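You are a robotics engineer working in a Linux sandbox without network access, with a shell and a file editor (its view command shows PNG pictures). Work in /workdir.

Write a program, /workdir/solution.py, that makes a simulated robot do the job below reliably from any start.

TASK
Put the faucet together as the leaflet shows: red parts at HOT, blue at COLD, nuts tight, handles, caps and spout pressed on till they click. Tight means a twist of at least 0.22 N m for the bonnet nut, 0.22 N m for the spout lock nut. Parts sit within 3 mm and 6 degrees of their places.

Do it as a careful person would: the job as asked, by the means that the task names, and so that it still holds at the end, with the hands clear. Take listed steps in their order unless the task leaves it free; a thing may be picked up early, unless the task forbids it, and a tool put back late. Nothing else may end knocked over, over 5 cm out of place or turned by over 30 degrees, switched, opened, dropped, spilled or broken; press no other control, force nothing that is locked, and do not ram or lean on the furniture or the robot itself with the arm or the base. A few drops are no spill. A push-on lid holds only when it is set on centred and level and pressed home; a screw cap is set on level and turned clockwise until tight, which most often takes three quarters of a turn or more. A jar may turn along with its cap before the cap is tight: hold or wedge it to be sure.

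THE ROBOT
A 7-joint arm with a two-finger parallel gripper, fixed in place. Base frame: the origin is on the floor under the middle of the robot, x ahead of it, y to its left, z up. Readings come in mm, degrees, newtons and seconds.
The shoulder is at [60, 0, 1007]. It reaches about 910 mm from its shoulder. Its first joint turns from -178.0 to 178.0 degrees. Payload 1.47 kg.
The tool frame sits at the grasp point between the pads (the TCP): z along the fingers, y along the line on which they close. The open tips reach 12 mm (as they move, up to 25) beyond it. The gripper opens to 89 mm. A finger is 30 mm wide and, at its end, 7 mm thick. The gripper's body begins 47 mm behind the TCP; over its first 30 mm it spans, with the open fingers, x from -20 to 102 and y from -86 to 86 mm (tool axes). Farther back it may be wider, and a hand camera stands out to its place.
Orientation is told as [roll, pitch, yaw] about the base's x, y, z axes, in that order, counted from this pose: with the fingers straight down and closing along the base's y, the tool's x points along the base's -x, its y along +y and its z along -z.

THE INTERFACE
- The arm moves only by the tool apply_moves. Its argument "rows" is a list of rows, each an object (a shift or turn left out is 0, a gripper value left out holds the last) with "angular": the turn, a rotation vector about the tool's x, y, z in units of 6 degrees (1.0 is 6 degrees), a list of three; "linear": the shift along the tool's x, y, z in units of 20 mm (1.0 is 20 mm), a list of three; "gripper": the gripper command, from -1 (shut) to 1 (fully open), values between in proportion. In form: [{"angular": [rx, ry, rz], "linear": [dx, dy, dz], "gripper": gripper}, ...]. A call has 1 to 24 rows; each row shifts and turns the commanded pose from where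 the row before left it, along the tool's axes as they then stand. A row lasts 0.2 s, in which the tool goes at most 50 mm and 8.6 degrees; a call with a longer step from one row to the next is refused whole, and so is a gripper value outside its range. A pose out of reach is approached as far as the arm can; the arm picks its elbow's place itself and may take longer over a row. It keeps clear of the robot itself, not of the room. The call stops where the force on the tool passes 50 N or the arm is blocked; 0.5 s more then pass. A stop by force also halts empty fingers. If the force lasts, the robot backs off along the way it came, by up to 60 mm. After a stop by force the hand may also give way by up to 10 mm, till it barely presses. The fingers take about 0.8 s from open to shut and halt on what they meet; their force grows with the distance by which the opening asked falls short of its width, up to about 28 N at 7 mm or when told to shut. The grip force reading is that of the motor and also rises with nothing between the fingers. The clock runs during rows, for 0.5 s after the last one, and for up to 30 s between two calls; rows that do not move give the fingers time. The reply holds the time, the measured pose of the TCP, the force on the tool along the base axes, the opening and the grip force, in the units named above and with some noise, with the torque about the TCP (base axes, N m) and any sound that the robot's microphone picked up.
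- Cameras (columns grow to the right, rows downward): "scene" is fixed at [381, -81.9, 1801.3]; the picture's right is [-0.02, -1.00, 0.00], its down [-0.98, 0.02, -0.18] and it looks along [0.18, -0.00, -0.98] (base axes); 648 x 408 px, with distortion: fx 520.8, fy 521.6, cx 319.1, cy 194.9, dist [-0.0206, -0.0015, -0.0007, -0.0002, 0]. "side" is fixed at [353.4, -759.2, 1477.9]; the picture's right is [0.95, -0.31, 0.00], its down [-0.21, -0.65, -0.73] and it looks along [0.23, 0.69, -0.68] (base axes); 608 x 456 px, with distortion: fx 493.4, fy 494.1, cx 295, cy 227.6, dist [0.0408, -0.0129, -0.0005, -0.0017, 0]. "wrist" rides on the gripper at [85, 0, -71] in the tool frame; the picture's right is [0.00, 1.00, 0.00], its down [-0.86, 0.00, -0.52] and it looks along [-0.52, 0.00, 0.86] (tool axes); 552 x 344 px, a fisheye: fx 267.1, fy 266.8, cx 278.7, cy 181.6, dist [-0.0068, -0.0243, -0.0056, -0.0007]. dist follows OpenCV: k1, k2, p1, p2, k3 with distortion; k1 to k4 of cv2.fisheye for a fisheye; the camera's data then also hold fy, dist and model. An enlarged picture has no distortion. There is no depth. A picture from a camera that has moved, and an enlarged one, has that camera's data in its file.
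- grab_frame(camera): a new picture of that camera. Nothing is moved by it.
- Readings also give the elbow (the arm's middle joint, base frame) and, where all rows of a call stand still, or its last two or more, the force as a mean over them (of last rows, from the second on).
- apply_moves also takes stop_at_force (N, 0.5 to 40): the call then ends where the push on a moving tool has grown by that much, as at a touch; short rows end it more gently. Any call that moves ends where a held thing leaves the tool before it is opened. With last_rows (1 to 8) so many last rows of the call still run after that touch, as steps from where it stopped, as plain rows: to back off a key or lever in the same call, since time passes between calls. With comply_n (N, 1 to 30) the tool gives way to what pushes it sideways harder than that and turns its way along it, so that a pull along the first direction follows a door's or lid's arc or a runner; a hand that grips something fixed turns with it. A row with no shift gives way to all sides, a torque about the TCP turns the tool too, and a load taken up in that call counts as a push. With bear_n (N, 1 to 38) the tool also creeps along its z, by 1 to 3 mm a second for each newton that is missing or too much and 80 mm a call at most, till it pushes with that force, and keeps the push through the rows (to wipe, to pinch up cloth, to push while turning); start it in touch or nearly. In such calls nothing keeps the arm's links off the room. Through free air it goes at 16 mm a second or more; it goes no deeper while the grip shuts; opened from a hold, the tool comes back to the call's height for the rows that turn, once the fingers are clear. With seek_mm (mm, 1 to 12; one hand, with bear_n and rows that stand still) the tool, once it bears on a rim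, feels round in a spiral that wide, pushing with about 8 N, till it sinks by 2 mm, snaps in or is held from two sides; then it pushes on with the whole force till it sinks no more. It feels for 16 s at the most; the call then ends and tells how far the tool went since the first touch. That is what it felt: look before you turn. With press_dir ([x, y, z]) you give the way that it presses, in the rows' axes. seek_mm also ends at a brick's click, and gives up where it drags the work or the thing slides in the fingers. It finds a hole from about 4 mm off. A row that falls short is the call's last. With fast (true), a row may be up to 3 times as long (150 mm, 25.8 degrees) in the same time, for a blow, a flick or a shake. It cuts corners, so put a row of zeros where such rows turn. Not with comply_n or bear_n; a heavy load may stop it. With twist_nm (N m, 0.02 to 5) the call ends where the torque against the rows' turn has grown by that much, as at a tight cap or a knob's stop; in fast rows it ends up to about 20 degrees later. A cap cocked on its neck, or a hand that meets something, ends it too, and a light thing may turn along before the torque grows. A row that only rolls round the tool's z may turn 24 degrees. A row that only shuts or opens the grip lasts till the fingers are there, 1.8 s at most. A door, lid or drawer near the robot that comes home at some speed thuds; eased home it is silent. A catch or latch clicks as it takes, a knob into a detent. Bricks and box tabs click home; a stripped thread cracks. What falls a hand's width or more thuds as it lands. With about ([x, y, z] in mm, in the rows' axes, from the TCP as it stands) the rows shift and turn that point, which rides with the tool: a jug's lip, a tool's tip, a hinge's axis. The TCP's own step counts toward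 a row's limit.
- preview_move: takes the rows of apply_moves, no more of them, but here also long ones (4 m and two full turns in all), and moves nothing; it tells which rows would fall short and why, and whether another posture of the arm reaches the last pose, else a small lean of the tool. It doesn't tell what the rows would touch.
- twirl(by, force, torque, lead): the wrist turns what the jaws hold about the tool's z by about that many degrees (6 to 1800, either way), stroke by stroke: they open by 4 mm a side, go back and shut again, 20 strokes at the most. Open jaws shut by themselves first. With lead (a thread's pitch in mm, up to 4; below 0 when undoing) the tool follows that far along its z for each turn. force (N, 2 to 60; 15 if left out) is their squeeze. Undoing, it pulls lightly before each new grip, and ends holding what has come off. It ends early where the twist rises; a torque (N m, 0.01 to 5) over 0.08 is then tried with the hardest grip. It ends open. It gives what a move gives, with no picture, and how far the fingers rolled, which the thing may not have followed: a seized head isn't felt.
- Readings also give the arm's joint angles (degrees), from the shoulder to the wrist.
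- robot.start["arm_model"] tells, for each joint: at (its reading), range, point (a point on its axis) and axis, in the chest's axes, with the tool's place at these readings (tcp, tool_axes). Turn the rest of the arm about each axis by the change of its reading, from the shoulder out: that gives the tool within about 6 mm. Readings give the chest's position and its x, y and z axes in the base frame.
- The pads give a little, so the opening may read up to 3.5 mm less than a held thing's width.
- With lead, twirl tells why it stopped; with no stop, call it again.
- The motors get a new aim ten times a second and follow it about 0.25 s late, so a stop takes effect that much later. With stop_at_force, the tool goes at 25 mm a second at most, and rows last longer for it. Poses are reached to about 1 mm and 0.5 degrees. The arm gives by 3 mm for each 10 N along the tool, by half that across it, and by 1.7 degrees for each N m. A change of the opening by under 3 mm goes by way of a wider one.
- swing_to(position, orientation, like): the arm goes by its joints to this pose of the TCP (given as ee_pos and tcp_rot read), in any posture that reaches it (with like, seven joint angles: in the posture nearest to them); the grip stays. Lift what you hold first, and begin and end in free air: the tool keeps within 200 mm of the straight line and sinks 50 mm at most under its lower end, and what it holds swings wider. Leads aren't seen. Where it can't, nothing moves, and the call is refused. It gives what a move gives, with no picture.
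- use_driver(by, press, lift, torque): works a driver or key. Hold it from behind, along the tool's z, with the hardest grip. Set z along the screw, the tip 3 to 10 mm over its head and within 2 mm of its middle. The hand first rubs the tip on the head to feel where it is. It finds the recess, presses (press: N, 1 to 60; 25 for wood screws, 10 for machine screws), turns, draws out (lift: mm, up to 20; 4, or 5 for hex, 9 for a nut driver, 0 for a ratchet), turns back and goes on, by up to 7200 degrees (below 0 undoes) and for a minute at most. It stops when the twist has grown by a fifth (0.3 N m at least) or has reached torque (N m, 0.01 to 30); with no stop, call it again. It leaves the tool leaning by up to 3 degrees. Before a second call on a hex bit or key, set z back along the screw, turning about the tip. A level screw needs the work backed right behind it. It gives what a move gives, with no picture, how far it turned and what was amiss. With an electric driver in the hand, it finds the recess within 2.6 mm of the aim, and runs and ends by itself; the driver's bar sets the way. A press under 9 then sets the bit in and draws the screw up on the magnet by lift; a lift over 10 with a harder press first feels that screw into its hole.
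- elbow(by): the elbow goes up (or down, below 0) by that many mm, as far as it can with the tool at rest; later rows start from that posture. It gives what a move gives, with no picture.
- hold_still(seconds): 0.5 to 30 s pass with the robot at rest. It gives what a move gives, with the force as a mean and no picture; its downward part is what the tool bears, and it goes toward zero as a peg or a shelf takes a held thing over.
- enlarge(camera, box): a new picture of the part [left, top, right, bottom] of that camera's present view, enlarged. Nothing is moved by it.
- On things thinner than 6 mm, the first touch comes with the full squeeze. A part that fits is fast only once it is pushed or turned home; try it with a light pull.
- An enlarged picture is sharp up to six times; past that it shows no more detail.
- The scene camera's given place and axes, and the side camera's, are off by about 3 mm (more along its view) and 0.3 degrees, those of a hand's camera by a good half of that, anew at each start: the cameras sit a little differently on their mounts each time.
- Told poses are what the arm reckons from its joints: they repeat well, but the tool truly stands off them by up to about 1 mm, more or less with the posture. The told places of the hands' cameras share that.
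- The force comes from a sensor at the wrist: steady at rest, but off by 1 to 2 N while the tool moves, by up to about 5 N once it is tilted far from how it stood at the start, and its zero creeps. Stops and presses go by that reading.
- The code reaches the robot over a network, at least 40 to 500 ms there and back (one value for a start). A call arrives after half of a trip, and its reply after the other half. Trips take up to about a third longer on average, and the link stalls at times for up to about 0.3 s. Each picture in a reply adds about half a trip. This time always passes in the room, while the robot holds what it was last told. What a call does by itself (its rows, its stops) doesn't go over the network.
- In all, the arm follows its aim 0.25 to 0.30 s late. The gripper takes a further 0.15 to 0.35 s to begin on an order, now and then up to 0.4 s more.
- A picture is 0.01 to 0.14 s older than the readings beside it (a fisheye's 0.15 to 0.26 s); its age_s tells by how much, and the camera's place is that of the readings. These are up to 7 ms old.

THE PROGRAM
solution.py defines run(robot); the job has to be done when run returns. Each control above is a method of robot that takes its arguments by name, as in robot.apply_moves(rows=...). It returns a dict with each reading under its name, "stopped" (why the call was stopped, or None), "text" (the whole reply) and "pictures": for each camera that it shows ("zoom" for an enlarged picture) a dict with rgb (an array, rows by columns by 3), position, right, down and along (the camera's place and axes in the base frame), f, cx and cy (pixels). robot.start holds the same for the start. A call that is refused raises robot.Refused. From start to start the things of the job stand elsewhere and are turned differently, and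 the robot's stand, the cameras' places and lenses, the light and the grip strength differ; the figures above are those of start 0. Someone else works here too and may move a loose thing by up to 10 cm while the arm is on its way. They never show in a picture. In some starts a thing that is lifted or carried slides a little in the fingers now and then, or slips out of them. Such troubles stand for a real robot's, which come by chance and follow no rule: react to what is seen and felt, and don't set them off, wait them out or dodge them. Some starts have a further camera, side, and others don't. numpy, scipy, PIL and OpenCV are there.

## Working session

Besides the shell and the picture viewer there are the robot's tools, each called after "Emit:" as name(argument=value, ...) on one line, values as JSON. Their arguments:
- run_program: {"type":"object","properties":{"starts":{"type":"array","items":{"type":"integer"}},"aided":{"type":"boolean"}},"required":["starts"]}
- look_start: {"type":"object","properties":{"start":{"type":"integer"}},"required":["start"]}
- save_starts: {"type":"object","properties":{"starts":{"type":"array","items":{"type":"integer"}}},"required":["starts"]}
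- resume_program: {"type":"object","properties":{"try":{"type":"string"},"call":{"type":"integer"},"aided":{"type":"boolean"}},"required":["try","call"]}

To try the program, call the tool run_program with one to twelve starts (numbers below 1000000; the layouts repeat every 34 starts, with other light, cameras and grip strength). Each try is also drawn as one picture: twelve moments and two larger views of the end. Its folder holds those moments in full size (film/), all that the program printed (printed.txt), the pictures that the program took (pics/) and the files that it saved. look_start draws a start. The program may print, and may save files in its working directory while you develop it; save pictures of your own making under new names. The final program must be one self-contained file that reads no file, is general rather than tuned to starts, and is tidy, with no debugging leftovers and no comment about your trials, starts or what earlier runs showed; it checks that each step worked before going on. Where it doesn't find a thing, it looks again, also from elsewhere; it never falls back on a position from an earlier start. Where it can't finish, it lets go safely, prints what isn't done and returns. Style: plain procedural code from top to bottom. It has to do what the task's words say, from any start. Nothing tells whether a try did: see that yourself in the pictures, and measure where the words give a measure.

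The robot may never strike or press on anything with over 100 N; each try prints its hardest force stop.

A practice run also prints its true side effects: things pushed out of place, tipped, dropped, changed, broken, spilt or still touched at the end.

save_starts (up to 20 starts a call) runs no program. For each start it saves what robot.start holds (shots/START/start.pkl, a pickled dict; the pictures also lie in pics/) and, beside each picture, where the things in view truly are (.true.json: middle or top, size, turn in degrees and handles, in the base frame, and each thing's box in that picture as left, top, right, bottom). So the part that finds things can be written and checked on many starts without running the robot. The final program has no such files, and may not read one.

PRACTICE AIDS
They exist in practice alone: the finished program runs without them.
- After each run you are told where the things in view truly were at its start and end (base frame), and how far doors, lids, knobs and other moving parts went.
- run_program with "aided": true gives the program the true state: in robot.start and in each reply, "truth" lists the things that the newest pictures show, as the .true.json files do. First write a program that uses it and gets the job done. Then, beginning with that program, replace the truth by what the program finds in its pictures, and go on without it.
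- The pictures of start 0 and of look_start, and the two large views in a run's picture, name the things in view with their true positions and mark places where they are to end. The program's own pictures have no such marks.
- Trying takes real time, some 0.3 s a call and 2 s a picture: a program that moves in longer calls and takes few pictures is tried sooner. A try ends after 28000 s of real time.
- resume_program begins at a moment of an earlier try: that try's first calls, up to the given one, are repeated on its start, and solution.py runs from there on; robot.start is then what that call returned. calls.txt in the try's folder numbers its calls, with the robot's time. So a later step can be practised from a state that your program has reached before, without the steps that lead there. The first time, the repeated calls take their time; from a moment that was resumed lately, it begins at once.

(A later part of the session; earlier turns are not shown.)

```bash
cd /workdir; cat src/d_parts.py src/da_find.py src/db_steps.py
```

```text
# ---------------------------------------------------------------- the parts

def spout_curve(angles):
    """Points on the middle line of the spout's bend, from its foot; 0 is over the socket."""
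    angles = np.radians(angles)
    return np.c_[45 * np.cos(angles) - 45, 0 * angles, 78 + 45 * np.sin(angles)]


def kind(drums, lines, rims, walls=(), limbs=(), period=None, *, grip, fallen, shade):
    """A kind of part; heights count from its foot.

    drums: (radius, bottom, top) of the cylinders that it is made of, and limbs: its tubes, as
    rows of balls. lines: (radius, height) of its bores and bands. rims: (radius, height, arc)
    of the circles that show best when it stands, the arc being 1 for the side near the camera,
    -1 for the far side and 0 for all round. walls: the cylinders whose sides show then.
    period: the turn after which it looks the same, if it is not round.
    grip: the width that the fingers close on, the lowest and highest that their tips may end,
    and the middle of the grip over the tips. fallen: the width and height at which it is held
    if it has fallen over, and the (tilt, roll) in which it can lie.
    """
    return SimpleNamespace(
        drums=drums, lines=lines, rims=rims, walls=walls, limbs=limbs, period=period, shade=shade,
        width=grip[0], low=grip[1], high=grip[2], rise=grip[3], side_width=fallen[0], side_height=fallen[1],
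        rests=[(0, 0), *fallen[2:]], radius=28.5 if period == 90 else max(drums)[0], length=drums[-1][2])


ARMS = [np.c_[np.outer([14, 16.5, 19, 21.5, 24], about("z", turn)[:, 0]) + 17.5 * UP, [3.3, 3.5, 4.0, 4.9, 5.4]]
        for turn in (0, 90, 180, 270)]
BEND = [np.c_[spout_curve(np.linspace(0, 190, 33)), [10.5] * 33]]
KINDS = {
    "ring": kind([(27, 0, 8)], [(14.85, 0), (14.85, 8)], [(14.85, 8, 0), (26.7, 7.8, -1), (26.75, 0.2, 1)],
                 grip=(54, 1, 4.6, 3), fallen=(54, 4, (90, 0)), shade="dark"),
    "cartridge": kind([(9, 0, 32), (4, 32, 62)], [(9, 6), (9, 24)],
                      [(8.7, 31.8, 0), (2.8, 62, 0), (8.75, 24, 1), (8.75, 6, 1)], [(4, 36, 60)],
                      grip=(8, 36, 48, 11), fallen=(18, 22, (90, 0)), shade="own"),
    "bonnet nut": kind([(17.6, 0, 22)], [(14.6, 0), (5, 22)], [(5, 21.8, 0), (17.6, 20.6, 0)],
                       grip=(35, 5, 13, 7), fallen=(35, 12, (90, 0), (180, 0)), shade="gold"),
    "lock nut": kind([(17.6, 0, 12)], [(14.55, 0), (14.55, 12)], [(14.55, 12, 0), (17.6, 12, -1)],
                     grip=(35, 2, 7.5, 4), fallen=(35, 7, (90, 0)), shade="pale"),
    "bell": kind([(26, 0, 4), (22.25, 4, 35)], [(20, 0), (5.3, 35)], [(5.3, 35, 0), (22, 34.3, 0)],
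                 grip=(44.5, 14, 24, 9), fallen=(44.5, 24, (97, 0), (180, 0)), shade="pale"),
    "collar": kind([(26, 0, 4), (22.25, 4, 22)], [(20, 0), (9.3, 22)], [(9.3, 22, 0), (22, 21.4, 0)],
                   grip=(44.5, 8, 14, 6), fallen=(44.5, 16, (102, 0), (180, 0)), shade="pale"),
    "handle": kind([(11, 0, 26)], [(4.5, 0), (5.15, 26)], [(5.15, 26, 0), (10.5, 26, 0)], [], ARMS, 90,
                   grip=(43.2, 5, 8.5, 11), fallen=(44, 17.5, (55, 45), (180, 45)), shade="pale"),
    "cap": kind([(4.5, 0, 6), (8.8, 6, 14)], [], [(8.65, 12.85, -1), (8.75, 6, 1)],
                grip=(17.6, 6.8, 9.3, 3), fallen=(17.6, 10, (54, 0), (90, 0), (180, 0)), shade="own"),
    "rod": kind([(3, 0, 110), (7.5, 110, 122)], [], [(7.1, 121.6, -1), (2.9, 1.2, 1), (7.35, 110.2, 1)],
                [(3, 3, 50), (3, 56, 100)], grip=(15, 103, 114, 8), fallen=(15, 116, (87.6, 0)), shade="pale"),
    "spout": kind([(14, 0, 60), (10.5, 60, 78)], [(9, 0)], [(14, 0.2, 1), (14, 59.5, 1), (11, 64, 1)], [(14, 2, 58)],
                  BEND, 360, grip=(21, 0, 0, 0), fallen=(28, 48, (90, 88), (90, -88)), shade="pale"),
}

# The rims and walls of what the parts are put on; heights count from the deck.
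MATES = {
    "valve": ([(10.4, 24, 0), (13.6, 23.8, -1)], []),
    "post": ([(6.55, 60, 0)], [(8.5, 36, 56)]),
    "stem": ([(2.8, 62, 0)], [(4, 46, 60)]),
    "hub": ([(5.15, 74, 0), (10.5, 74, 0)], []),
    "hole": ([(3.65, 0, 0)], []),
}

# (shade, radius, height) of circles on each kind of part; "own" is red or blue.
LOOKS = {
    "ring": [("dark", 18, 8), ("dark", 24, 8), ("lit", 3, 0)],
    "cartridge": [("own", 6.6, 32), ("metal", 1.2, 62)],
    "bonnet nut": [("gold", 11, 22), ("dark", 2.2, 22)],
    "lock nut": [("pale", 16.2, 12), ("not pale", 4, 0)],
    "bell": [("pale", 9, 35), ("pale", 16, 35), ("dark", 2.2, 35)],
    "collar": [("pale", 15, 22), ("not pale", 6, 22)],
    "handle": [("pale", 7.8, 26)],
    "cap": [("own", 6, 14), ("own", 1.5, 14)],
}


def make_part(name, foot, turn=0.0, colour=None):
    """An upright part. It is sure if it is known to be upright, and fallen if it was found lying."""
    return SimpleNamespace(kind=name, colour=colour, foot=np.array(foot, float), axes=about("z", turn), sure=False, fallen=False)


def moved(part, origin, axes):
    """The part as it is told in a frame in which its present frame has this origin and these axes."""
    return SimpleNamespace(**{**vars(part), "foot": origin + axes @ part.foot, "axes": axes @ part.axes})


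def middle_of(part):
    return part.foot + KINDS[part.kind].length / 2 * part.axes[:, 2]


def limbs_of(part):
    balls = np.vstack([np.zeros((0, 4)), *[limb[::2] for limb in KINDS[part.kind].limbs]])
    return np.c_[part.foot + balls[:, :3] @ part.axes.T, balls[:, 3]]


def balls_of(part):
    """A part as balls [x, y, z, radius]."""
    points = np.vstack([circle([0, 0, height], radius - 3, count=int(radius / 3) ** 2 // 6 + 4)[:, :3]
                        for radius, bottom, top in KINDS[part.kind].drums
                        for height in np.linspace(bottom + 3, top - 3, int((top - bottom) / 14) + 2)])
    return np.vstack([np.c_[part.foot + points @ part.axes.T, [3] * len(points)], limbs_of(part)])


def underside(part):
    """The height of a part's lowest point."""
    x, y, z = part.axes[:, 2]
    rims = [part.foot[2] + height * z - radius * np.hypot(x, y) for radius, *ends in KINDS[part.kind].drums for height in ends]
    return min([*rims, *(limbs_of(part) @ [0, 0, 1, -1])])


def resting(name, colour, place, tilt, roll, turn):
    """A part that rests with its middle over a place on the ground, its top tilted the way of `turn`."""
    part = moved(make_part(name, np.zeros(3), roll, colour), 0, about("z", turn) @ about("y", tilt))
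    part.foot, part.fallen = place - [*middle_of(part)[:2], underside(part)], tilt > 0
    return part


def tube(points, radius, eye):
    """The two sides of a tube along these points as seen from `eye`, but for where it is seen end on."""
    across = np.cross(unit(np.gradient(points, axis=0)), unit(points - eye))
    sides = [points + sign * unit(across) * np.reshape(radius, (-1, 1)) for sign in (1, -1)]
    return np.vstack([np.c_[side, unit(np.gradient(side, axis=0))][np.linalg.norm(across, axis=1) > 0.35] for side in sides])


def full_outline(part, eye):
    """All the edges that a part shows to a camera at `eye`, whichever way it is turned."""
    spec, eye = KINDS[part.kind], (eye - part.foot) @ part.axes
    circles = spec.lines + [(radius, height) for radius, *ends in spec.drums for height in ends
                            if not any(height in other[1:] and other[0] > radius for other in spec.drums)]
    lines = [circle([0, 0, height], radius - 0.15, count=int(1.6 * radius) + 8) for radius, height in circles]
    lines += [tube(np.linspace([0, 0, bottom + 1], [0, 0, top - 1], int((top - bottom) / 4) + 2), radius, eye)
              for radius, bottom, top in spec.drums]
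    outline = np.vstack(lines + [tube(limb[:, :3], limb[:, 3], eye) for limb in spec.limbs])
    x, y, z = np.moveaxis(outline[:, None, :3] + np.geomspace(1, 50, 14)[:, None] * unit(eye - outline[:, None, :3]), -1, 0)
    hidden = [(np.hypot(x, y) < radius - 0.5) & (z > bottom + 0.3) & (z < top - 0.3) for radius, bottom, top in spec.drums]
    return placed(outline[~np.any(hidden, axis=(0, 2))], part.foot, part.axes)


def outline_of(part, eye=None, held=False):
    """The best edges that a part shows to a camera at `eye`; without one, the rims that show from any side."""
    if part.fallen:
        return full_outline(part, eye)
    rims, walls = MATES.get(part.kind) or (KINDS[part.kind].rims, KINDS[part.kind].walls)
    if eye is None:
        lines = [circle([0, 0, height], radius, count=24) for radius, height, arc in rims if arc <= 0]
        return placed(np.vstack(lines), part.foot, part.axes)
    eye, held_spout = (eye - part.foot) @ part.axes, held and part.kind == "spout"
    lines = []
    for radius, height, arc in rims:
        middle, half = 0 if held_spout else bearing(eye) + 180 * (arc < 0), 80 if arc else 180
        if not (held_spout and height < 1 and eye[0] < 26):
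            lines.append(circle([0, 0, height], radius, middle - half, middle + half, 20 if arc else 36))
    lines += [tube(np.linspace([0, 0, low], [0, 0, top], 8), radius, eye) for radius, low, top in walls]
    if part.kind in KINDS and not held_spout:
        lines += [tube(limb[:, :3], limb[:, 3], eye) for limb in KINDS[part.kind].limbs]
    return placed(np.vstack(lines), part.foot, part.axes)
# ---------------------------------------------------------------- finding the parts

def shade_masks(view):
    red, green, blue = np.moveaxis(view.rgb, -1, 0)
    total = red + green + blue + 30
    light = view.rgb.mean(axis=2) / np.percentile(view.rgb.mean(axis=2), 80)
    pale = (np.ptp(view.rgb, axis=2) < 0.1 * total) & (light > 0.25)
    masks = {"dark": light < 0.4, "lit": light > 0.35, "pale": pale, "not pale": ~pale,
             "gold": green - blue > 0.165 * total, "metal": pale | (green - blue > 0.12 * total),
             "red": (red - 1.5 * green > 0.18 * total) & (green - blue < 0.13 * total), "blue": blue - red > 0.1 * total}
    return {shade: mask.astype(np.float32) for shade, mask in masks.items()}


def nudged(part, shift, turn, pivot):
    """The part turned by a rotation vector about a pivot, and shifted."""
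    rotation = Rotation.from_rotvec(turn, degrees=True).as_matrix()
    return moved(part, pivot + shift - rotation @ pivot, rotation)


def refine(part, pairs, spread=None, reaches=(2.5, 1.2), axes=np.eye(3), pivot=None):
    """The part, moved so that its outlines fit their views, and how well they fit.

    `spread` tells how far it may be off along and about the axes; without it, the part rests on a level.
    """
    spread = np.array(spread or (6, 6, 0, 0, 0, 15 if KINDS[part.kind].period or part.fallen else 0))
    freedom = np.eye(6)[spread > 0]
    own = [(view, placed(outline, -part.foot @ part.axes, part.axes.T)) for view, outline in pairs]

    def fitted(values):
        shift, turn = (values @ freedom).reshape(2, 3) @ axes.T
        return nudged(part, shift, turn, part.foot if pivot is None else pivot)

    def model(values):
        there = fitted(values)
        return [(view, placed(outline, there.foot, there.axes)) for view, outline in own]

    values, share = fit(model, np.zeros(len(freedom)), reaches, freedom @ spread)
    return fitted(values), share


def fit_score(part, view, field):
    return match(view, field, outline_of(part, view.eye), np.zeros((1, 3)))[0]


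def spot(view, feet, names):
    """The parts of these kinds that seem to stand at some of these places; each has a score."""
    masks, field = shade_masks(view), edge_field(view, feet.mean(axis=0), 1.2)
    found = []
    for name in names:
        for colour in ("red", "blue") if LOOKS[name][0][0] == "own" else (None,):
            places = feet
            for shade, radius, height in LOOKS[name]:
                if len(places):
                    probes = places[:, None] + circle([0, 0, height], radius, count=8)[:, :3]
                    share = sample(masks[shade.replace("own", str(colour))], project(view, probes)).mean(axis=(1, 2))
                    places = places[share > (0.45 if name == "cartridge" else 0.7)]
            if not len(places):
                continue
            places, middle = places[:30000], places.mean(axis=0)
            scores = match(view, field, outline_of(make_part(name, middle)), places - middle)
            for _ in range(KINDS[name].count + 2):
                if scores.max() < 0.3:
                    break
                foot = places[scores.argmax()]
                scores[np.linalg.norm(places - foot, axis=1) < 15] = 0
                options = [make_part(name, foot, turn, colour) for turn in (range(0, 90, 5) if name == "handle" else [0])]
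                part = max(options, key=lambda option: fit_score(option, view, field))
                part, share = refine(part, [(view, outline_of(part, view.eye))])
                part.score = (share + fit_score(part, view, field)) / 2
                found.append(part)
    return found


def best_rests(name, colour, places, rest, looks, count):
    """The poses of a rest that match the edges best, over these places and all turns; looks are (view, field)."""
    spec, middle, options = KINDS[name], places.mean(axis=0), []
    turns = np.arange(0, 360, min(400 / spec.length, 1.7 if name == "spout" else 9))
    for turn in turns if rest[0] % 180 else turns[turns < (spec.period or 1)]:
        part = resting(name, colour, middle, *rest, turn)
        scores = np.mean([match(view, field, full_outline(part, view.eye)[::2], places - middle) for view, field in looks], axis=0)
        options.append((scores.max(), turn, places[scores.argmax()]))
    found = []
    while options and len(found) < count:
        score, turn, place = max(options, key=lambda option: option[0])
        options = [option for option in options if abs(wrap(option[1] - turn)) > 25]
        found.append(resting(name, colour, place, *rest, turn))
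        found[-1].score = score
    return found


def spot_fallen(view, places, name, colour):
    """The parts of a kind that seem to lie at some of these places; each has a score."""
    spec, field = KINDS[name], edge_field(view, places.mean(axis=0), 1.5)
    mask, found = shade_masks(view)[spec.shade.replace("own", str(colour))], []
    for rest in spec.rests[1:]:
        height = middle_of(resting(name, colour, np.zeros(3), *rest, 0))[2]
        probes = np.vstack([circle([0, 0, height], radius, count=8)[:, :3] for radius in (1.5, 4, 7, spec.radius * 0.9)])
        likely = places[sample(mask, project(view, places[:, None] + probes)).mean(axis=(1, 2)) > 0.08]
        tiles = likely[:, 0] // 90 + 100 * (likely[:, 1] // 90) + 1e4 * likely[:, 2]
        for tile in np.unique(tiles):
            found += best_rests(name, colour, likely[tiles == tile], rest, [(view, field)], 2)
    found = sorted(found, key=lambda part: -part.score)[:5]
    for part in found:
        seen, share = refine(part, [(view, full_outline(part, view.eye))], pivot=middle_of(part))
        part.foot, part.axes, part.score = seen.foot, seen.axes, (share + fit_score(seen, view, field)) / 2
    return found


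def table_places(middle, span, step=2.0, height=TABLE):
    feet = level_grid(*[np.arange(-span, span, step) + at for at in middle[:2]], height).reshape(-1, 3)
    return feet[(feet[:, 0] > -290) & (feet[:, 0] < 250) & (np.abs(feet[:, 1]) < 350)]


def standing_places(middle, span):
    """Places about a middle at which a part can stand: on the table, on the deck and in the rack."""
    on_deck = level_grid(np.arange(-42, 55, 2.0), np.arange(-142, 143, 2.0), DECK).reshape(-1, 3)
    feet = np.vstack([table_places(middle, span), on_deck])
    feet = np.vstack([feet[distances(feet + 6 * UP, solids(S.loose)) > 5], S.rack_holes])
    return feet[np.abs(feet - middle)[:, :2].max(axis=1) < span]


def stand_outlines(part, eye):
    """The edges of the lift rod and of its rack, or of the spout and of its peg."""
    if part.kind == "spout":
        lines = tube(spout_curve(np.linspace(20, 160, 24)), 10.5, (eye - part.foot) @ part.axes), circle([0, 0, 0], 23.9, -125, 125, 40)
    else:
        corners = np.array([(18.5, -22, 18), (-128, -22, 18), (-128, 22, 18), (18.5, 22, 18)])
        rack = [line(a, b) for a, b in zip(corners, corners[1:])] + [circle([x, 0, 18], 9.3, count=20) for x in (-50, -105)]
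        lines = circle([0, 0, 122], 6.7, count=30), np.vstack(rack)
    return [placed(outline, part.foot, part.axes) for outline in lines]


def find_stands(sights):
    """Finds the lift rod in its rack and the spout on its peg."""
    found = []
    for name, height in (("rod", 744), ("spout", 748)):
        options = []
        for middle, view in sights:
            feet, part = table_places(middle, 140, 2.0, height), make_part(name, [*middle[:2], height])
            field = edge_field(view, middle, 1.5)
            scores = np.min([match(view, field, outline, feet - part.foot) for outline in stand_outlines(part, view.eye)], axis=0)
            options.append((scores.max(), feet[scores.argmax()], view))
        score, foot, view = max(options, key=lambda option: option[0])
        if score < 0.54:
            return False
        part = make_part(name, foot)
        found.append(refine(part, [(view, np.vstack(stand_outlines(part, view.eye)))])[0])
    rod, spout = found
    x, y, _ = rod.foot
    S.stands = [block(x - 130, x + 19, y - 22.5, y + 22.5, 763), block(x - 17, x + 18, y - 17, y + 17, 791),
                column(spout.foot, 24, 748), column(spout.foot, 9, 771)]
    S.rack_holes, S.loose = rod.foot + [[-50, 0, 0], [-105, 0, 0]], found
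    S.homes = {part.kind: part.foot for part in found}
    return True


def still_wanted():
    """The kind and colour of each small part that is not fitted yet."""
    return [(step.kind, step.colour) for step in STEPS[len(S.fitted):] if step.kind in LOOKS]


def sort_out(found):
    """Takes the best of the finds as the loose parts; gives what is still missing."""
    missing, chosen = still_wanted(), []
    for part in sorted(found, key=lambda part: -part.score):
        clear = all(np.linalg.norm((part.foot - other.foot)[:2]) > KINDS[part.kind].radius + KINDS[other.kind].radius - 9
                    for other in chosen)
        if part.score > 0.55 and clear and (part.kind, part.colour) in missing:
            missing.remove((part.kind, part.colour))
            chosen.append(part)
    S.loose = [part for part in S.loose if part.kind not in LOOKS] + chosen
    return missing


def survey():
    """Looks the table over from above until all the parts are found, also from other sides; gives what is missing."""
    rounds = (((60, 250), (-150, 215), (-150, 0), (-150, -215), (50, -250)),
              ((170, -280), (-60, -270), (-220, -110), (-40, 0), (-220, 110), (-60, 270), (170, 280)))
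    names, sights, found, searched = {name for name, _ in still_wanted()}, [], [], 0
    for middles in rounds:
        for x, y in middles:
            middle = np.array([x, y, TABLE + 20])
            look_at(middle, 350)
            sights.append((middle, zoom(around(middle, 150))))
        if S.stands or find_stands(sights):
            for middle, view in sights[searched:]:
                found += spot(view, standing_places(middle, 190), sorted(names))
            searched = len(sights)
            missing = sort_out(found)
            if not missing:
                break
    if not S.stands:
        raise Trouble("the lift rod or the spout was not found")
    return missing


# ---------------------------------------------------------------- the leaflet

def step(name, place, mate, entry, seat, colour=None, tight=None, clicks=False):
    """A part's way onto the faucet; heights are those of its foot.

    entry: where it first meets its mate. seat: where it comes to rest. tight: where a nut
    ends when it is screwed home.
    """
    return SimpleNamespace(kind=name, colour=colour, place=place, mate=mate, entry=entry, seat=seat, tight=tight,
                           end=tight or seat, clicks=clicks, title=" ".join(filter(None, (colour, name, PLACE_NAMES[place]))))


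PLACE_NAMES = {HOT: "at HOT", COLD: "at COLD", MIDDLE: "on the middle post", ROD_HOLE: "in its hole"}
STEPS = [
    step("ring", HOT, "valve", 822, DECK),
    step("ring", MIDDLE, "post", 822, DECK),
    step("ring", COLD, "valve", 822, DECK),
    step("cartridge", HOT, "valve", 822, DECK, "red"),
    step("cartridge", COLD, "valve", 822, DECK, "blue"),
    step("bonnet nut", HOT, "stem", 842, 816.8, tight=812),
    step("bonnet nut", COLD, "stem", 842, 816.8, tight=812),
    step("lock nut", MIDDLE, "post", 822, 815, tight=806),
    step("bell", HOT, "stem", 835, 806),
    step("bell", COLD, "stem", 835, 806),
    step("collar", MIDDLE, "post", 840, 806),
    step("handle", HOT, "stem", 860, 846, clicks=True),
    step("handle", COLD, "stem", 860, 846, clicks=True),
    step("cap", HOT, "hub", 872, 867, "red", clicks=True),
    step("cap", COLD, "hub", 872, 867, "blue", clicks=True),
    step("rod", ROD_HOLE, "hole", DECK, 752),
    step("spout", MIDDLE, "post", 858, 828, clicks=True),
]
```

```bash
cd /workdir; cat src/e_grasp.py src/g_run.py
```

```text
# ---------------------------------------------------------------- choosing a grasp

def grasp_pose(part, way):
    """The pose in which the fingers hold an upright part in this way; or None.

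    The way tells the hand's heading from the part's own, its lean, how far off the pads'
    middle the part is, and how high over the part's foot the finger tips end.
    """
    spec, heading = KINDS[part.kind], bearing(part.axes[:, 0]) + way.turn
    axes, aside = hand_axes(heading, way.lean), np.median(S.off_centre)
    if part.kind == "spout":
        touch = part.foot + part.axes @ spout_curve([20 + way.lean])[0]
        return make_pose(touch - axes @ [0, aside, tip_reach(way.width) - 16], heading, way.lean)
    edge = way.side - spec.rise * np.tan(np.radians(way.lean))
    height = way.low + (16 + edge * np.sign(way.lean)) * abs(np.sin(np.radians(way.lean)))
    if height > spec.high or abs(edge) > 11:
        return None
    return make_pose(part.foot + height * UP - axes @ [edge, aside, tip_reach(way.width)], heading, way.lean)


def ways_to_hold(part, for_seat, fine):
    spec = KINDS[part.kind]
    turns, sides = np.arange(0, 360, 7.5 if fine else 15), (0, -5, 5, -9, 9) if fine else (0, -8, 8)
    leans = range(-30, 56, 6) if fine else (0, 12, -12, 22, -22, 32, 42, 52)
    if part.kind == "handle":
        turns, sides, leans = range(45, 405, 90 if for_seat else 45), (0,), range(-24, 25 if for_seat else 49, 6)
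    if part.kind == "spout":
        turns, sides, leans = (0,), (0,), range(24, 56, 6)
    for turn, lean, side in product(turns, leans, sides):
        by_arm_ends = part.kind == "handle" and turn % 90 == 0
        yield SimpleNamespace(turn=turn, lean=lean, side=side, width=56 if by_arm_ends else spec.width,
                              low=spec.low if for_seat else spec.lowest)


def in_hand(part, pose):
    """The part in the tool's frame, for the hand at a pose."""
    axes = hand_axes(*pose[3:])
    return moved(part, -axes.T @ pose[:3], axes.T)


def holding_pose(held, foot, heading):
    """The pose that stands a held part upright with its foot at a place."""
    lean = np.degrees(np.arctan2(held.axes[0, 2], -held.axes[2, 2]))
    return make_pose(foot - hand_axes(heading, lean) @ held.foot, heading, lean)


def lane_is_free(pose, lane, balls, things, gap):
    """Whether the hand keeps a gap on its way from a pose along a lane, whose end must be well clear."""
    return reachable(pose) and reachable(shifted(pose, lane)) and all(
        room(shifted(pose, share * lane), balls, things) > gap + 8 * (share == 1) for share in (0, 1, 0.15, 0.3, 0.5, 0.75))


def grasps(part, for_seat, without=()):
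    """The ways to take a part that have room, the better ones first; each has its lane and its opening."""
    things = solids([part, *without], over=part.foot[2] + 1)
    rise = {"spout": 48, "rod": 68}.get(part.kind, max(68 - KINDS[part.kind].low, 40))
    for slack, gap, trim in ((14, 5, 0), (8, 1.5, 0), (6, 0.8, 4)):
        options = [(way, grasp_pose(part, way)) for way in ways_to_hold(part, for_seat, fine=trim > 0)]
        options = [(way, pose) for way, pose in options if pose is not None and reachable(pose)]
        options.sort(key=lambda option: abs(option[0].lean) / 4 + abs(option[0].side) / 2
                     + abs(option[1][3] - outward(option[1])) / 100 + abs(option[1][3] - S.pose[3]) / 300)
        hands = {width: hand_balls(width + slack, trim) for width in {way.width for way, _ in options}}
        for way, pose in options:
            balls, along = hands[way.width], hand_axes(*pose[3:])[:, 2]
            if room(pose, balls, things) < gap:
                continue
            lanes = [(rise * UP, balls)]
            if way.lean and part.kind not in ("rod", "spout"):
                lanes.append((along * rise / along[2], np.vstack([balls, balls_of(in_hand(part, pose))])))
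            for lane, bulk in lanes:
                if lane_is_free(pose, lane, bulk, things, gap):
                    yield SimpleNamespace(**vars(way), pose=pose, lane=lane, opening=way.width + slack)
                    break


def seat_heading(held, width, foot, rise, liked):
    """The heading, near the liked one from outward, in which the hand can lower a held part onto a place; or None."""
    period, things = KINDS[held.kind].period, solids(over=foot[2] + 1)
    headings = outward(foot) + liked + np.arange(0, 360, 15)
    if period:
        lean = holding_pose(held, foot, 0)[4]
        headings = np.arange(0, 360, period) - bearing(hand_axes(0, lean) @ held.axes[:, 0])
    poses = sorted((holding_pose(held, foot, heading) for heading in headings),
                   key=lambda pose: abs(pose[3] - outward(pose) - liked))
    for gap, trim in ((2.5, 0), (0.5, 4)):
        balls = hand_balls(width + 8, trim)
        for pose in poses:
            if lane_is_free(pose, rise * UP, balls, things, gap):
                return pose[3]
    return None


def mate_top(step):
    return np.r_[step.place, DECK + MATES[step.mate][0][0][1]]


def seat_of(step):
    """Where the foot of a step's part comes to rest, and how far over that it is clear of its mate."""
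    return np.r_[step.place, step.seat], mate_top(step)[2] + 14 - step.seat


def choose_grasp(part, step=None):
    """A grasp that the hand can get to, and that will also do for a step's seat if one is given; or None."""
    will_seat, blocked = {}, 0
    for grasp in grasps(part, for_seat=step is not None):
        if step:
            key = grasp.lean, grasp.side
            if key not in will_seat:
                will_seat[key] = seat_heading(in_hand(part, grasp.pose), grasp.width, *seat_of(step), 0) is not None
            if not will_seat[key]:
                continue
        if plan_route(S.pose, shifted(grasp.pose, grasp.lane), grasp.opening):
            return grasp
        blocked += 1
        if blocked > 8:
            break
    return None


# ---------------------------------------------------------------- the job

def persist(title, action, recover, tries):
    """Does an action, recovering and trying again where it goes wrong; True if it worked."""
    for tried in range(tries):
        try:
            if tried:
                recover()
            action()
            return True
        except (Trouble, S.robot.Refused) as trouble:
            print(f"{title}: {trouble}")
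    return False


def leave():
    """Lets go of what the hand holds, on something that bears it, and takes the hand clear."""
    if S.held or S.way_out:
        back_off()
    if S.held:
        set_down()
    right_posture()
    travel(home(), WIDE_OPEN)


def run(robot):
    begin(robot)
    if persist("finding the deck", measure_deck, lambda: None, 3) and persist("finding the parts", survey, back_off, 2):
        for step in STEPS:
            S.secured = False
            if not persist(step.title, lambda: install(step), lambda: (back_off(), take_stock(step)), 6):
                break
        persist("taking the hand clear", leave, back_off, 3)
    left = [step.title for step in STEPS[len(S.fitted):]]
    print("Not done: " + "; ".join(left) if left else "The faucet is put together.")
```

```bash
cd /workdir; cat src/f_handle.py; cat dev/hooks.py; cat dev/build.py
```

```text
# ---------------------------------------------------------------- taking and setting down

def held_part():
    """The held part where it is now."""
    return moved(S.held, S.tcp, S.axes)


def picture_of(*parts, margin=12):
    return zoom(np.vstack([around(ball[:3], margin + ball[3]) for part in parts for ball in balls_of(part)]))


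def search_near(part, view, outline, span):
    """The part shifted on its level to where its outline matches a picture best."""
    shifts = level_grid(*[np.arange(-span, span + 0.1, 1.0)] * 2, 0).reshape(-1, 3)
    scores = match(view, edge_field(view, part.foot, 0.8), outline, shifts) - np.linalg.norm(shifts, axis=1) / 200
    shift = shifts[scores.argmax()]
    return moved(part, shift, np.eye(3)), placed(outline, shift, np.eye(3))


def look_closely(part):
    """Measures anew where a loose part stands."""
    screens, top = solids([part]), part.foot + balls_of(moved(part, -part.foot, np.eye(3)))[:, 2].max() * UP
    if in_sight(S.tcp + S.axes @ S.lens.eye, circle(top, 6, count=8)[:, :3], screens).mean() < 0.7:
        look_at(top, 200, screens=screens)
    view = picture_of(part, margin=16)
    outline = np.vstack(stand_outlines(part, view.eye)) if part.kind == "spout" else outline_of(part, view.eye)
    outline = outline[in_sight(view.eye, outline[:, :3], solids([part], over=part.foot[2] + 5)) & past_fingers(view.eye, outline[:, :3])]
    if len(outline) < 15:
        raise Trouble(f"the {part.kind} is hidden")
    seen, outline = search_near(part, view, outline, 5)
    seen, share = refine(seen, [(view, outline)], reaches=(1.5, 0.8))
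    if share < 0.55:
        raise Trouble(f"the {part.kind} is not where it was")
    part.foot, part.axes = seen.foot, seen.axes


def check_hold():
    if abs(S.opening - S.width) > 4:
        raise Trouble(f"the {S.held.kind} is not in the fingers")


def take(part, grasp):
    """Closes the fingers on a loose part."""
    travel(shifted(grasp.pose, grasp.lane), grasp.opening)
    look_closely(part)
    pose = grasp_pose(part, grasp)
    hover = shifted(pose, grasp.lane)
    if np.linalg.norm(hover[:3] - S.tcp) > 12:
        travel(hover, grasp.opening)
    S.way_out = [hover]
    if not (follow([hover, shifted(pose, 4 * unit(grasp.lane))], 5, 0, stop_at_force=5)
            and follow([pose], 3, 0, stop_at_force=5)) and np.linalg.norm(pose[:3] - S.tcp) > 2:
        raise Trouble(f"something is in the way of the {part.kind}")
    if np.linalg.norm(pose[:3] - S.tcp) > 0.6:
        nudge(0.8 * (pose[:3] - S.tcp))
    pose, S.no_load = S.pose, S.force
    set_grip(0)
    S.held, S.width = in_hand(part, pose), grasp.width
    S.held.foot[1] = np.median(S.off_centre)
    S.loose = [other for other in S.loose if other is not part]
    check_hold()


def ease(height, force):
    """Moves the held part's foot up or down to a height in short steps that give way to a sideways push."""
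    for _ in range(22):
        push, left = S.force - S.no_load, height - held_part().foot[2]
        binds = np.hypot(*push[:2]) > 2
        if abs(left) < 1.5 or (abs(push[2]) > force and not binds) or S.clicked:
            break
        nudge(np.r_[np.clip(0.22 * push[:2], -1.5, 1.5), 0 if binds and abs(push[2]) > 5 else np.clip(left, -3, 3)])
        check_hold()


def lift(lane):
    """Lifts the part just taken as far along its lane as its neighbours ask for."""
    balls, things = np.vstack([hand_balls(S.width), balls_of(S.held)]), solids()
    poses = [shifted(S.pose, share * lane) for share in np.linspace(0.2, 1, 9)]
    S.clicked = False
    if S.held.kind == "spout" and held_part().axes[2, 2] > 0.98:
        ease(held_part().foot[2] + 20, 14)
    pose = next((pose for pose in poses if pose[2] > clear_height(pose, balls, things, 8)), poses[-1])
    if not follow([pose], 5, 0, stop_at_force=12):
        check_hold()
        raise Trouble(f"the {S.held.kind} could not be lifted")
    S.way_out = []


def let_go(rise):
    """Opens the fingers and takes them up and away; gives the part that they held."""
    part = held_part()
    set_grip(max(S.width, S.opening) + 8)
    S.loose.append(part)
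    S.held, S.way_out = None, []
    follow([shifted(S.pose, rise * UP)], 12)
    return part


def measure_hold(view):
    """Measures how the held part sits in the fingers, in which it may have slid or tilted."""
    part, pads = held_part(), S.tcp + (tip_reach(S.width) - KINDS[S.held.kind].rise) * S.axes[:, 2]

    def showing(guess):
        outline = outline_of(guess, view.eye, held=True)
        return outline[past_fingers(view.eye, outline[:, :3])]

    def fitted(guess):
        return refine(guess, [(view, showing(guess))], (1.5, 1.5, 1, 0.5, 2, 0), (2.5, 1), S.axes, pads)

    seen, share = fitted(part)
    if share < 0.8:
        field, notch = edge_field(view, pads, 0.8), min(150 / np.linalg.norm(part.foot - pads), 4)
        guesses = [nudged(part, -slide * UP, tilt * S.axes[:, 1], pads)
                   for slide in range(-4, 11, 2) for tilt in np.arange(-20, 20.1, notch)]
        guesses.sort(key=lambda guess: -match(view, field, showing(guess), np.zeros((1, 3)))[0])
        other = max(map(fitted, guesses[:4]), key=lambda found: found[1])
        if other[1] > max(share + 0.15, 0.65):
            seen, share = other
    if share < 0.45:
        raise Trouble(f"the {part.kind} has shifted in the fingers")
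    S.held = moved(seen, -S.axes.T @ S.tcp, S.axes.T)
    S.off_centre.append(S.held.foot[1])


def measure_mate(step, view):
    """Where the thing is that the held part goes on."""
    mate = make_part(step.mate, [*step.place, DECK])
    outline = outline_of(mate, view.eye)
    screens = np.float32(solids_of(held_part()))
    outline = outline[in_sight(view.eye, outline[:, :3], screens) & past_fingers(view.eye, outline[:, :3])]
    if len(outline) > 15:
        seen, share = refine(mate, [(view, outline)], (1.5, 1.5, 0, 0, 0, 0), (1.8, 0.8))
        if share > 0.6 and np.linalg.norm(seen.foot - mate.foot) < 3:
            return seen.foot[:2]
    return mate.foot[:2]


def settle(pose):
    """Comes down the last bit to a pose in small steps, which take out the miss that is left."""
    follow([np.r_[pose[:2], S.pose[2], pose[3:]], shifted(pose, 3 * UP)], 5, 0, stop_at_force=5)
    for height in (1.5, 0.7, 0):
        miss = pose[:2] - S.tcp[:2]
        if np.hypot(*miss) < 0.3:
            break
        follow([np.r_[S.tcp[:2] + 0.8 * miss, pose[2] + height, pose[3:]]], rest=0)


def lower(height, force, pace=3):
    """Lowers the held part's foot to a height, or until it meets that force; gives how high over it it ends."""
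    follow([shifted(S.pose, (height - 5 - held_part().foot[2]) * UP)], pace, 0, stop_at_force=force)
    check_hold()
    return held_part().foot[2] - height


def feel_for_seat():
    note(S.robot.apply_moves(rows=[{}] * 4, bear_n=9, seek_mm=4, press_dir=(-S.axes[2]).tolist()))
    follow([shifted(S.pose, 3 * UP)])


def press_home(step):
    """Lowers the held part onto its seat, and presses it till it clicks if it should; True if it is home."""
    S.clicked = False
    gap = lower(step.seat, 4)
    if step.kind == "rod" and gap > step.entry - step.seat - 6:
        return False
    for effort in (lambda: lower(step.seat, 11, 1), lambda: ease(step.seat - 4, 12), feel_for_seat, lambda: lower(step.seat, 16, 1)):
        if gap > -4 and not (S.clicked if step.clicks else gap < 2):
            effort()
            gap = lower(step.seat, 3, 1)
    return S.clicked if step.clicks else gap < 2.5


def put_on(step):
    """Carries the held part to its seat and puts it on."""
    seat, rise = seat_of(step)
    heading = seat_heading(S.held, S.width, seat, rise, S.pose[3] - outward(S.pose))
    if heading is None:
        raise Trouble(f"no room to put the {step.kind} on")
    travel(holding_pose(S.held, seat + rise * UP, heading))
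    for _ in range(3):
        check_hold()
        view = zoom(np.vstack([around(ball[:3], 9) for ball in balls_of(held_part())] + [around(mate_top(step), 16)]))
        measure_hold(view)
        place = measure_mate(step, view)
        S.way_out = [holding_pose(S.held, np.r_[place, step.seat + rise], heading)]
        settle(holding_pose(S.held, np.r_[place, step.entry + 1.5], heading))
        if press_home(step):
            return
        follow(S.way_out, 5, stop_at_force=12)
    raise Trouble(f"the {step.kind} did not go on")


def tighten(step, nut):
    """Screws a nut that rests on its thread down until it is tight."""
    nut = make_part(step.kind, [*nut.foot[:2], step.tight + 3])
    way = SimpleNamespace(turn=outward(nut.foot), lean=0, side=0, width=KINDS[step.kind].width, low=KINDS[step.kind].low)
    while not reachable(grasp_pose(nut, way), 5):
        way.lean += 0.5
    pose = grasp_pose(nut, way)
    travel(shifted(pose, about("z", pose[3]) @ [-8, 0, 36]), way.width + 14)
    follow([shifted(pose, 20 * UP), pose], 5, 0, stop_at_force=8)
    stopped = None
    for _ in range(6):
        if stopped is None and np.linalg.norm(pose[:3] - S.tcp) < 7:
            nudge((pose[2] - S.tcp[2]) * UP)
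            stopped = note(S.robot.twirl(by=900, force=30, torque=0.33, lead=1.5))["stopped"]
    set_grip(way.width + 18)
    nudge(about("z", pose[3]) @ [-8, 0, 36], stop_at_force=12)
    if "rose to the torque" not in str(stopped):
        raise Trouble(f"the {step.kind} did not get tight")


def seen_on_mate(step, heights):
    """The step's part, if it is seen from where the hand is to sit on its mate at one of these heights."""
    options = [make_part(step.kind, np.r_[step.place, height], colour=step.colour) for height in heights]
    view, screens = picture_of(options[0], options[-1]), solids(S.loose, over=min(heights) + 33)
    field = edge_field(view, options[0].foot, 0.8)
    part = max(options, key=lambda option: fit_score(option, view, field))
    outline = outline_of(part, view.eye)
    outline = outline[past_fingers(view.eye, outline[:, :3]) & in_sight(view.eye, outline[:, :3], screens)]
    if len(outline) < 15:
        return None
    part, outline = search_near(part, view, outline, 4 if step.kind == "rod" else 0)
    part, share = refine(part, [(view, outline)], (0.6, 0.6, 3, 0, 0, 5 if KINDS[step.kind].period else 0))
    return part if share > 0.55 else None


def look_on_mate(step):
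    """The step's part if it sits on its mate at any height, looked for from several sides."""
    for turn in (60, -60, 0):
        look_at(np.r_[step.place, step.end + KINDS[step.kind].drums[-1][2] * 0.8], 220, turn, 30)
        part = seen_on_mate(step, np.arange(step.end, step.entry + 3, 2.0))
        if part:
            return part
    return None


def is_home(step, part):
    return part is not None and abs(part.foot[2] - step.end) < 3


def free_spots(part):
    """Places on the table with much room about them, the handier ones first."""
    spots = level_grid(np.arange(-205, -95, 10.0), np.arange(-270, 271, 10.0), TABLE).reshape(-1, 3)
    free = np.minimum(sideways(*spots[:, :2].T, solids()).min(axis=1) - KINDS[part.kind].radius, 35)
    order = np.argsort(np.linalg.norm(spots - part.foot, axis=1) / 40 - free)
    return spots[order[free[order] > 6]]


def set_down():
    """Stands the held part on a free spot of the table."""
    for place in free_spots(held_part())[:60]:
        heading = seat_heading(S.held, S.width, place, 30, S.pose[3] - outward(S.pose))
        if heading is not None:
            travel(holding_pose(S.held, place + 25 * UP, heading))
            lower(TABLE, 3)
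            part = let_go(66)
            part.foot[2], part.axes = TABLE, about("z", bearing(part.axes[:, 0]))
            return part
    raise Trouble("no free spot on the table")


def fetch(step, chosen):
    """Takes a part for a step, or the chosen one, by way of a free spot if it cannot be held well where it stands."""
    for _ in range(3):
        right_posture()
        options = [part for part in S.loose if (part.kind, part.colour) == (step.kind, step.colour)]
        options = [chosen] if chosen else sorted(options, key=lambda part: np.linalg.norm(part.foot[:2] - step.place))
        if not options:
            raise Trouble(f"the {step.kind} was not found")
        for aim, part in product((step, None), options):
            grasp = choose_grasp(part, aim)
            if grasp:
                break
        else:
            break
        take(part, grasp)
        lift(grasp.lane)
        if aim:
            return
        chosen = set_down()
    raise Trouble(f"there is no room to take the {step.kind}")


def install(step):
    """Does a step of the leaflet, going on from wherever its part is."""
    part = next((part for part in S.loose if part.kind == step.kind and part.foot[2] > step.end - 4
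                 and np.hypot(*(part.foot[:2] - step.place)) < 5), None)
    if not S.held and not (part and (step.tight or (is_home(step, part) and (S.secured or not step.clicks)))):
        fetch(step, part)
    if S.held:
        put_on(step)
        S.secured = True
        part = let_go(45)
    if step.tight:
        tighten(step, part)
    if not (is_home(step, step.kind != "spout" and seen_on_mate(step, [step.end]) or look_on_mate(step))):
        raise Trouble(f"the {step.kind} is not seen in its place")
    S.loose = [other for other in S.loose if other is not part]
    S.fitted.append(make_part(step.kind, np.r_[step.place, step.end], colour=step.colour))


def back_off():
    """Gets the hand into free air after a step went wrong, and empty unless it holds the rod or the spout."""
    note(S.robot.hold_still(seconds=1.0))
    if S.held and abs(S.opening - S.width) < 4:
        if S.way_out:
            follow(S.way_out, 5, stop_at_force=12)
        S.way_out = []
        if S.held.kind not in LOOKS:
            return
        set_down()
    else:
        set_grip(max(S.opening, 20) + 6)
        follow(S.way_out or [np.r_[S.pose[:2], max(S.pose[2], TABLE + 100), S.pose[3:]]], 8, stop_at_force=15)
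    S.held, S.way_out = None, []
    right_posture()


def take_stock(step):
    """Finds the loose parts anew, and the step's part if it has stayed on its mate."""
    if not S.held:
        if (step.kind, step.colour) in survey() or step.kind not in LOOKS:
            part = look_on_mate(step)
            if part:
                S.loose = [other for other in S.loose if other.kind in LOOKS or other.kind != step.kind] + [part]
import time as _time, pickle as _pickle, traceback as _tb
np.set_printoptions(suppress=True, linewidth=220, precision=1)
_L = SimpleNamespace(f=None, t0=_time.time(), n=0, fits=[], depth=0, calls=0)
def _log(*a):
    if _L.f is None: _L.f = open('log.txt', 'w')
    print(f"{S.reply['clock']:6.0f}" if hasattr(S,'reply') else '', ' '*_L.depth, *a, file=_L.f, flush=True)
def _wrap(name, before=None, after=None):
    if name not in globals(): return
    f = globals()[name]
    def g(*a, **k):
        memo = before(*a, **k) if before else None
        try: r = f(*a, **k)
        except Exception as e:
            if not getattr(e, 'logged', 0): _log('!!', name, type(e).__name__, e, '| pose', S.pose, 'open', S.opening); e.logged = 1
            raise
        if after: after(r, memo, *a, **k)
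        return r
    globals()[name] = g
def _extra(r):
    keys = ['clock','ee_pos','tcp_rot','ft_force','mean force','ft_torque','opening','finger_force','joint angles','chest','elbow','joints allow','stops so far']
    return [l[:150] for l in r['text'].split('\n') if not any(l.startswith(k) for k in keys)]
def _note(r, m, reply):
    _L.calls += 1
    if reply is getattr(_L, 'last', None): return
    _L.last = reply
    e = [x for x in _extra(reply) if 'changed by as much as was asked' not in x]
    if e: _log('   ~', e, 'F', S.frame.T @ reply['ft_force'], 'open', S.opening, 'pose', S.pose)
_wrap('note', after=_note)
def _refine(r, m, part, view, outline, *a, **k):
    import inspect
    who = inspect.stack()[2].function
    if who in ('spot',): return
    seen, share = r
    ax = k.get('axes', a[2] if len(a) > 2 else np.eye(3))
    rot = Rotation.from_matrix(seen.axes @ part.axes.T).as_rotvec(degrees=True) @ ax
    _L.n += 1
    _log('   fit', _L.n, who, part.kind, 'at', seen.foot, 'd', (seen.foot - part.foot) @ ax, 'rot', rot, 'share %.2f' % share, 'n', len(outline))
    im = np.clip(view.rgb, 0, 255).astype(np.uint8).copy()
    own = placed(placed(outline, -part.foot @ part.axes, part.axes.T), seen.foot, seen.axes)
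    for u in project(view, own[:, :3]):
        if np.abs(u).max() < 4000: cv2.circle(im, (int(round(u[0]*8)), int(round(u[1]*8))), 10, (0, 255, 0), -1, cv2.LINE_AA, 3)
    cv2.imwrite(f'fit{_L.n:03d}.jpg', im[..., ::-1])
    _L.fits.append(dict(n=_L.n, who=who, part=part, seen=seen, share=share, view=SimpleNamespace(**{**vars(view), 'rgb': cv2.imencode('.png', np.clip(view.rgb + .5, 0, 255).astype(np.uint8))[1]}), tcp=S.tcp, axes=S.axes, opening=S.opening))
_wrap('refine', after=_refine)
_wrap('install', before=lambda step, *a: _log('== STEP', step.title, 'real', round(_time.time() - _L.t0), 'calls', _L.calls))
_wrap('survey', after=lambda r, m, *a, **k: _log('survey', [(p.kind, p.foot.round().astype(int).tolist(), round(float(getattr(p, 'score', 0)), 2)) for p in S.loose], 'missing', r))
_wrap('take', before=lambda p, g: _log(' pick', p.kind, p.foot, 'pose', g.pose, 'side', g.side, 'slack', round(g.opening - g.width)),
      after=lambda r, m, p, g: _log(' picked open', S.opening, 'grip', S.reply['finger_force'], 'held', S.held.foot, 'j', S.reply['joint angles']))
_wrap('ease', after=lambda r, m, h, f: _log('  ease left %.1f' % (h - held_part().foot[2]), 'push', S.force - S.no_load))
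_wrap('settle', after=lambda r, m, pose: _log('  settle miss', S.pose - pose, 'pose', pose))
_wrap('lower', after=lambda r, m, h, f, *a: _log('  lower', f, 'gap %.1f' % r, 'F', S.frame.T @ S.reply['ft_force'], 'xy', held_part().foot[:2], 'click' if S.clicked else ''))
_wrap('measure_deck', after=lambda r, m: _log('deck', S.origin, round(bearing(S.frame[:, 0]), 1), 'shoulder', S.shoulder, 'mount', S.mount.round(2).tolist()))
_wrap('swing', before=lambda p: _log('swing from', S.reply['joint angles']), after=lambda r, m, p: _log('swung', r, S.reply['joint angles']))
_run = run
def run(robot):
    try: _run(robot)
    except Exception as e:
        _log('CRASH', _tb.format_exc()[-900:]); print('CRASH', repr(e))
    _log('END real', round(_time.time() - _L.t0), 'calls', _L.calls, 'fitted', len(S.fitted))
    _pickle.dump(dict(fits=_L.fits, origin=S.origin, frame=S.frame), open('fits.pkl', 'wb'))
import glob,sys
s=''.join(open(f).read().rstrip('\n')+'\n\n\n' for f in sorted(glob.glob('/workdir/src/*.py'))).rstrip('\n')+'\n'
for h in sys.argv[1:]: s+='\n\n'+open(f'/workdir/dev/{h}.py').read()
open('/workdir/solution.py','w').write(s); compile(s,'s','exec'); print(len(s.split('\n')),'lines')
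```

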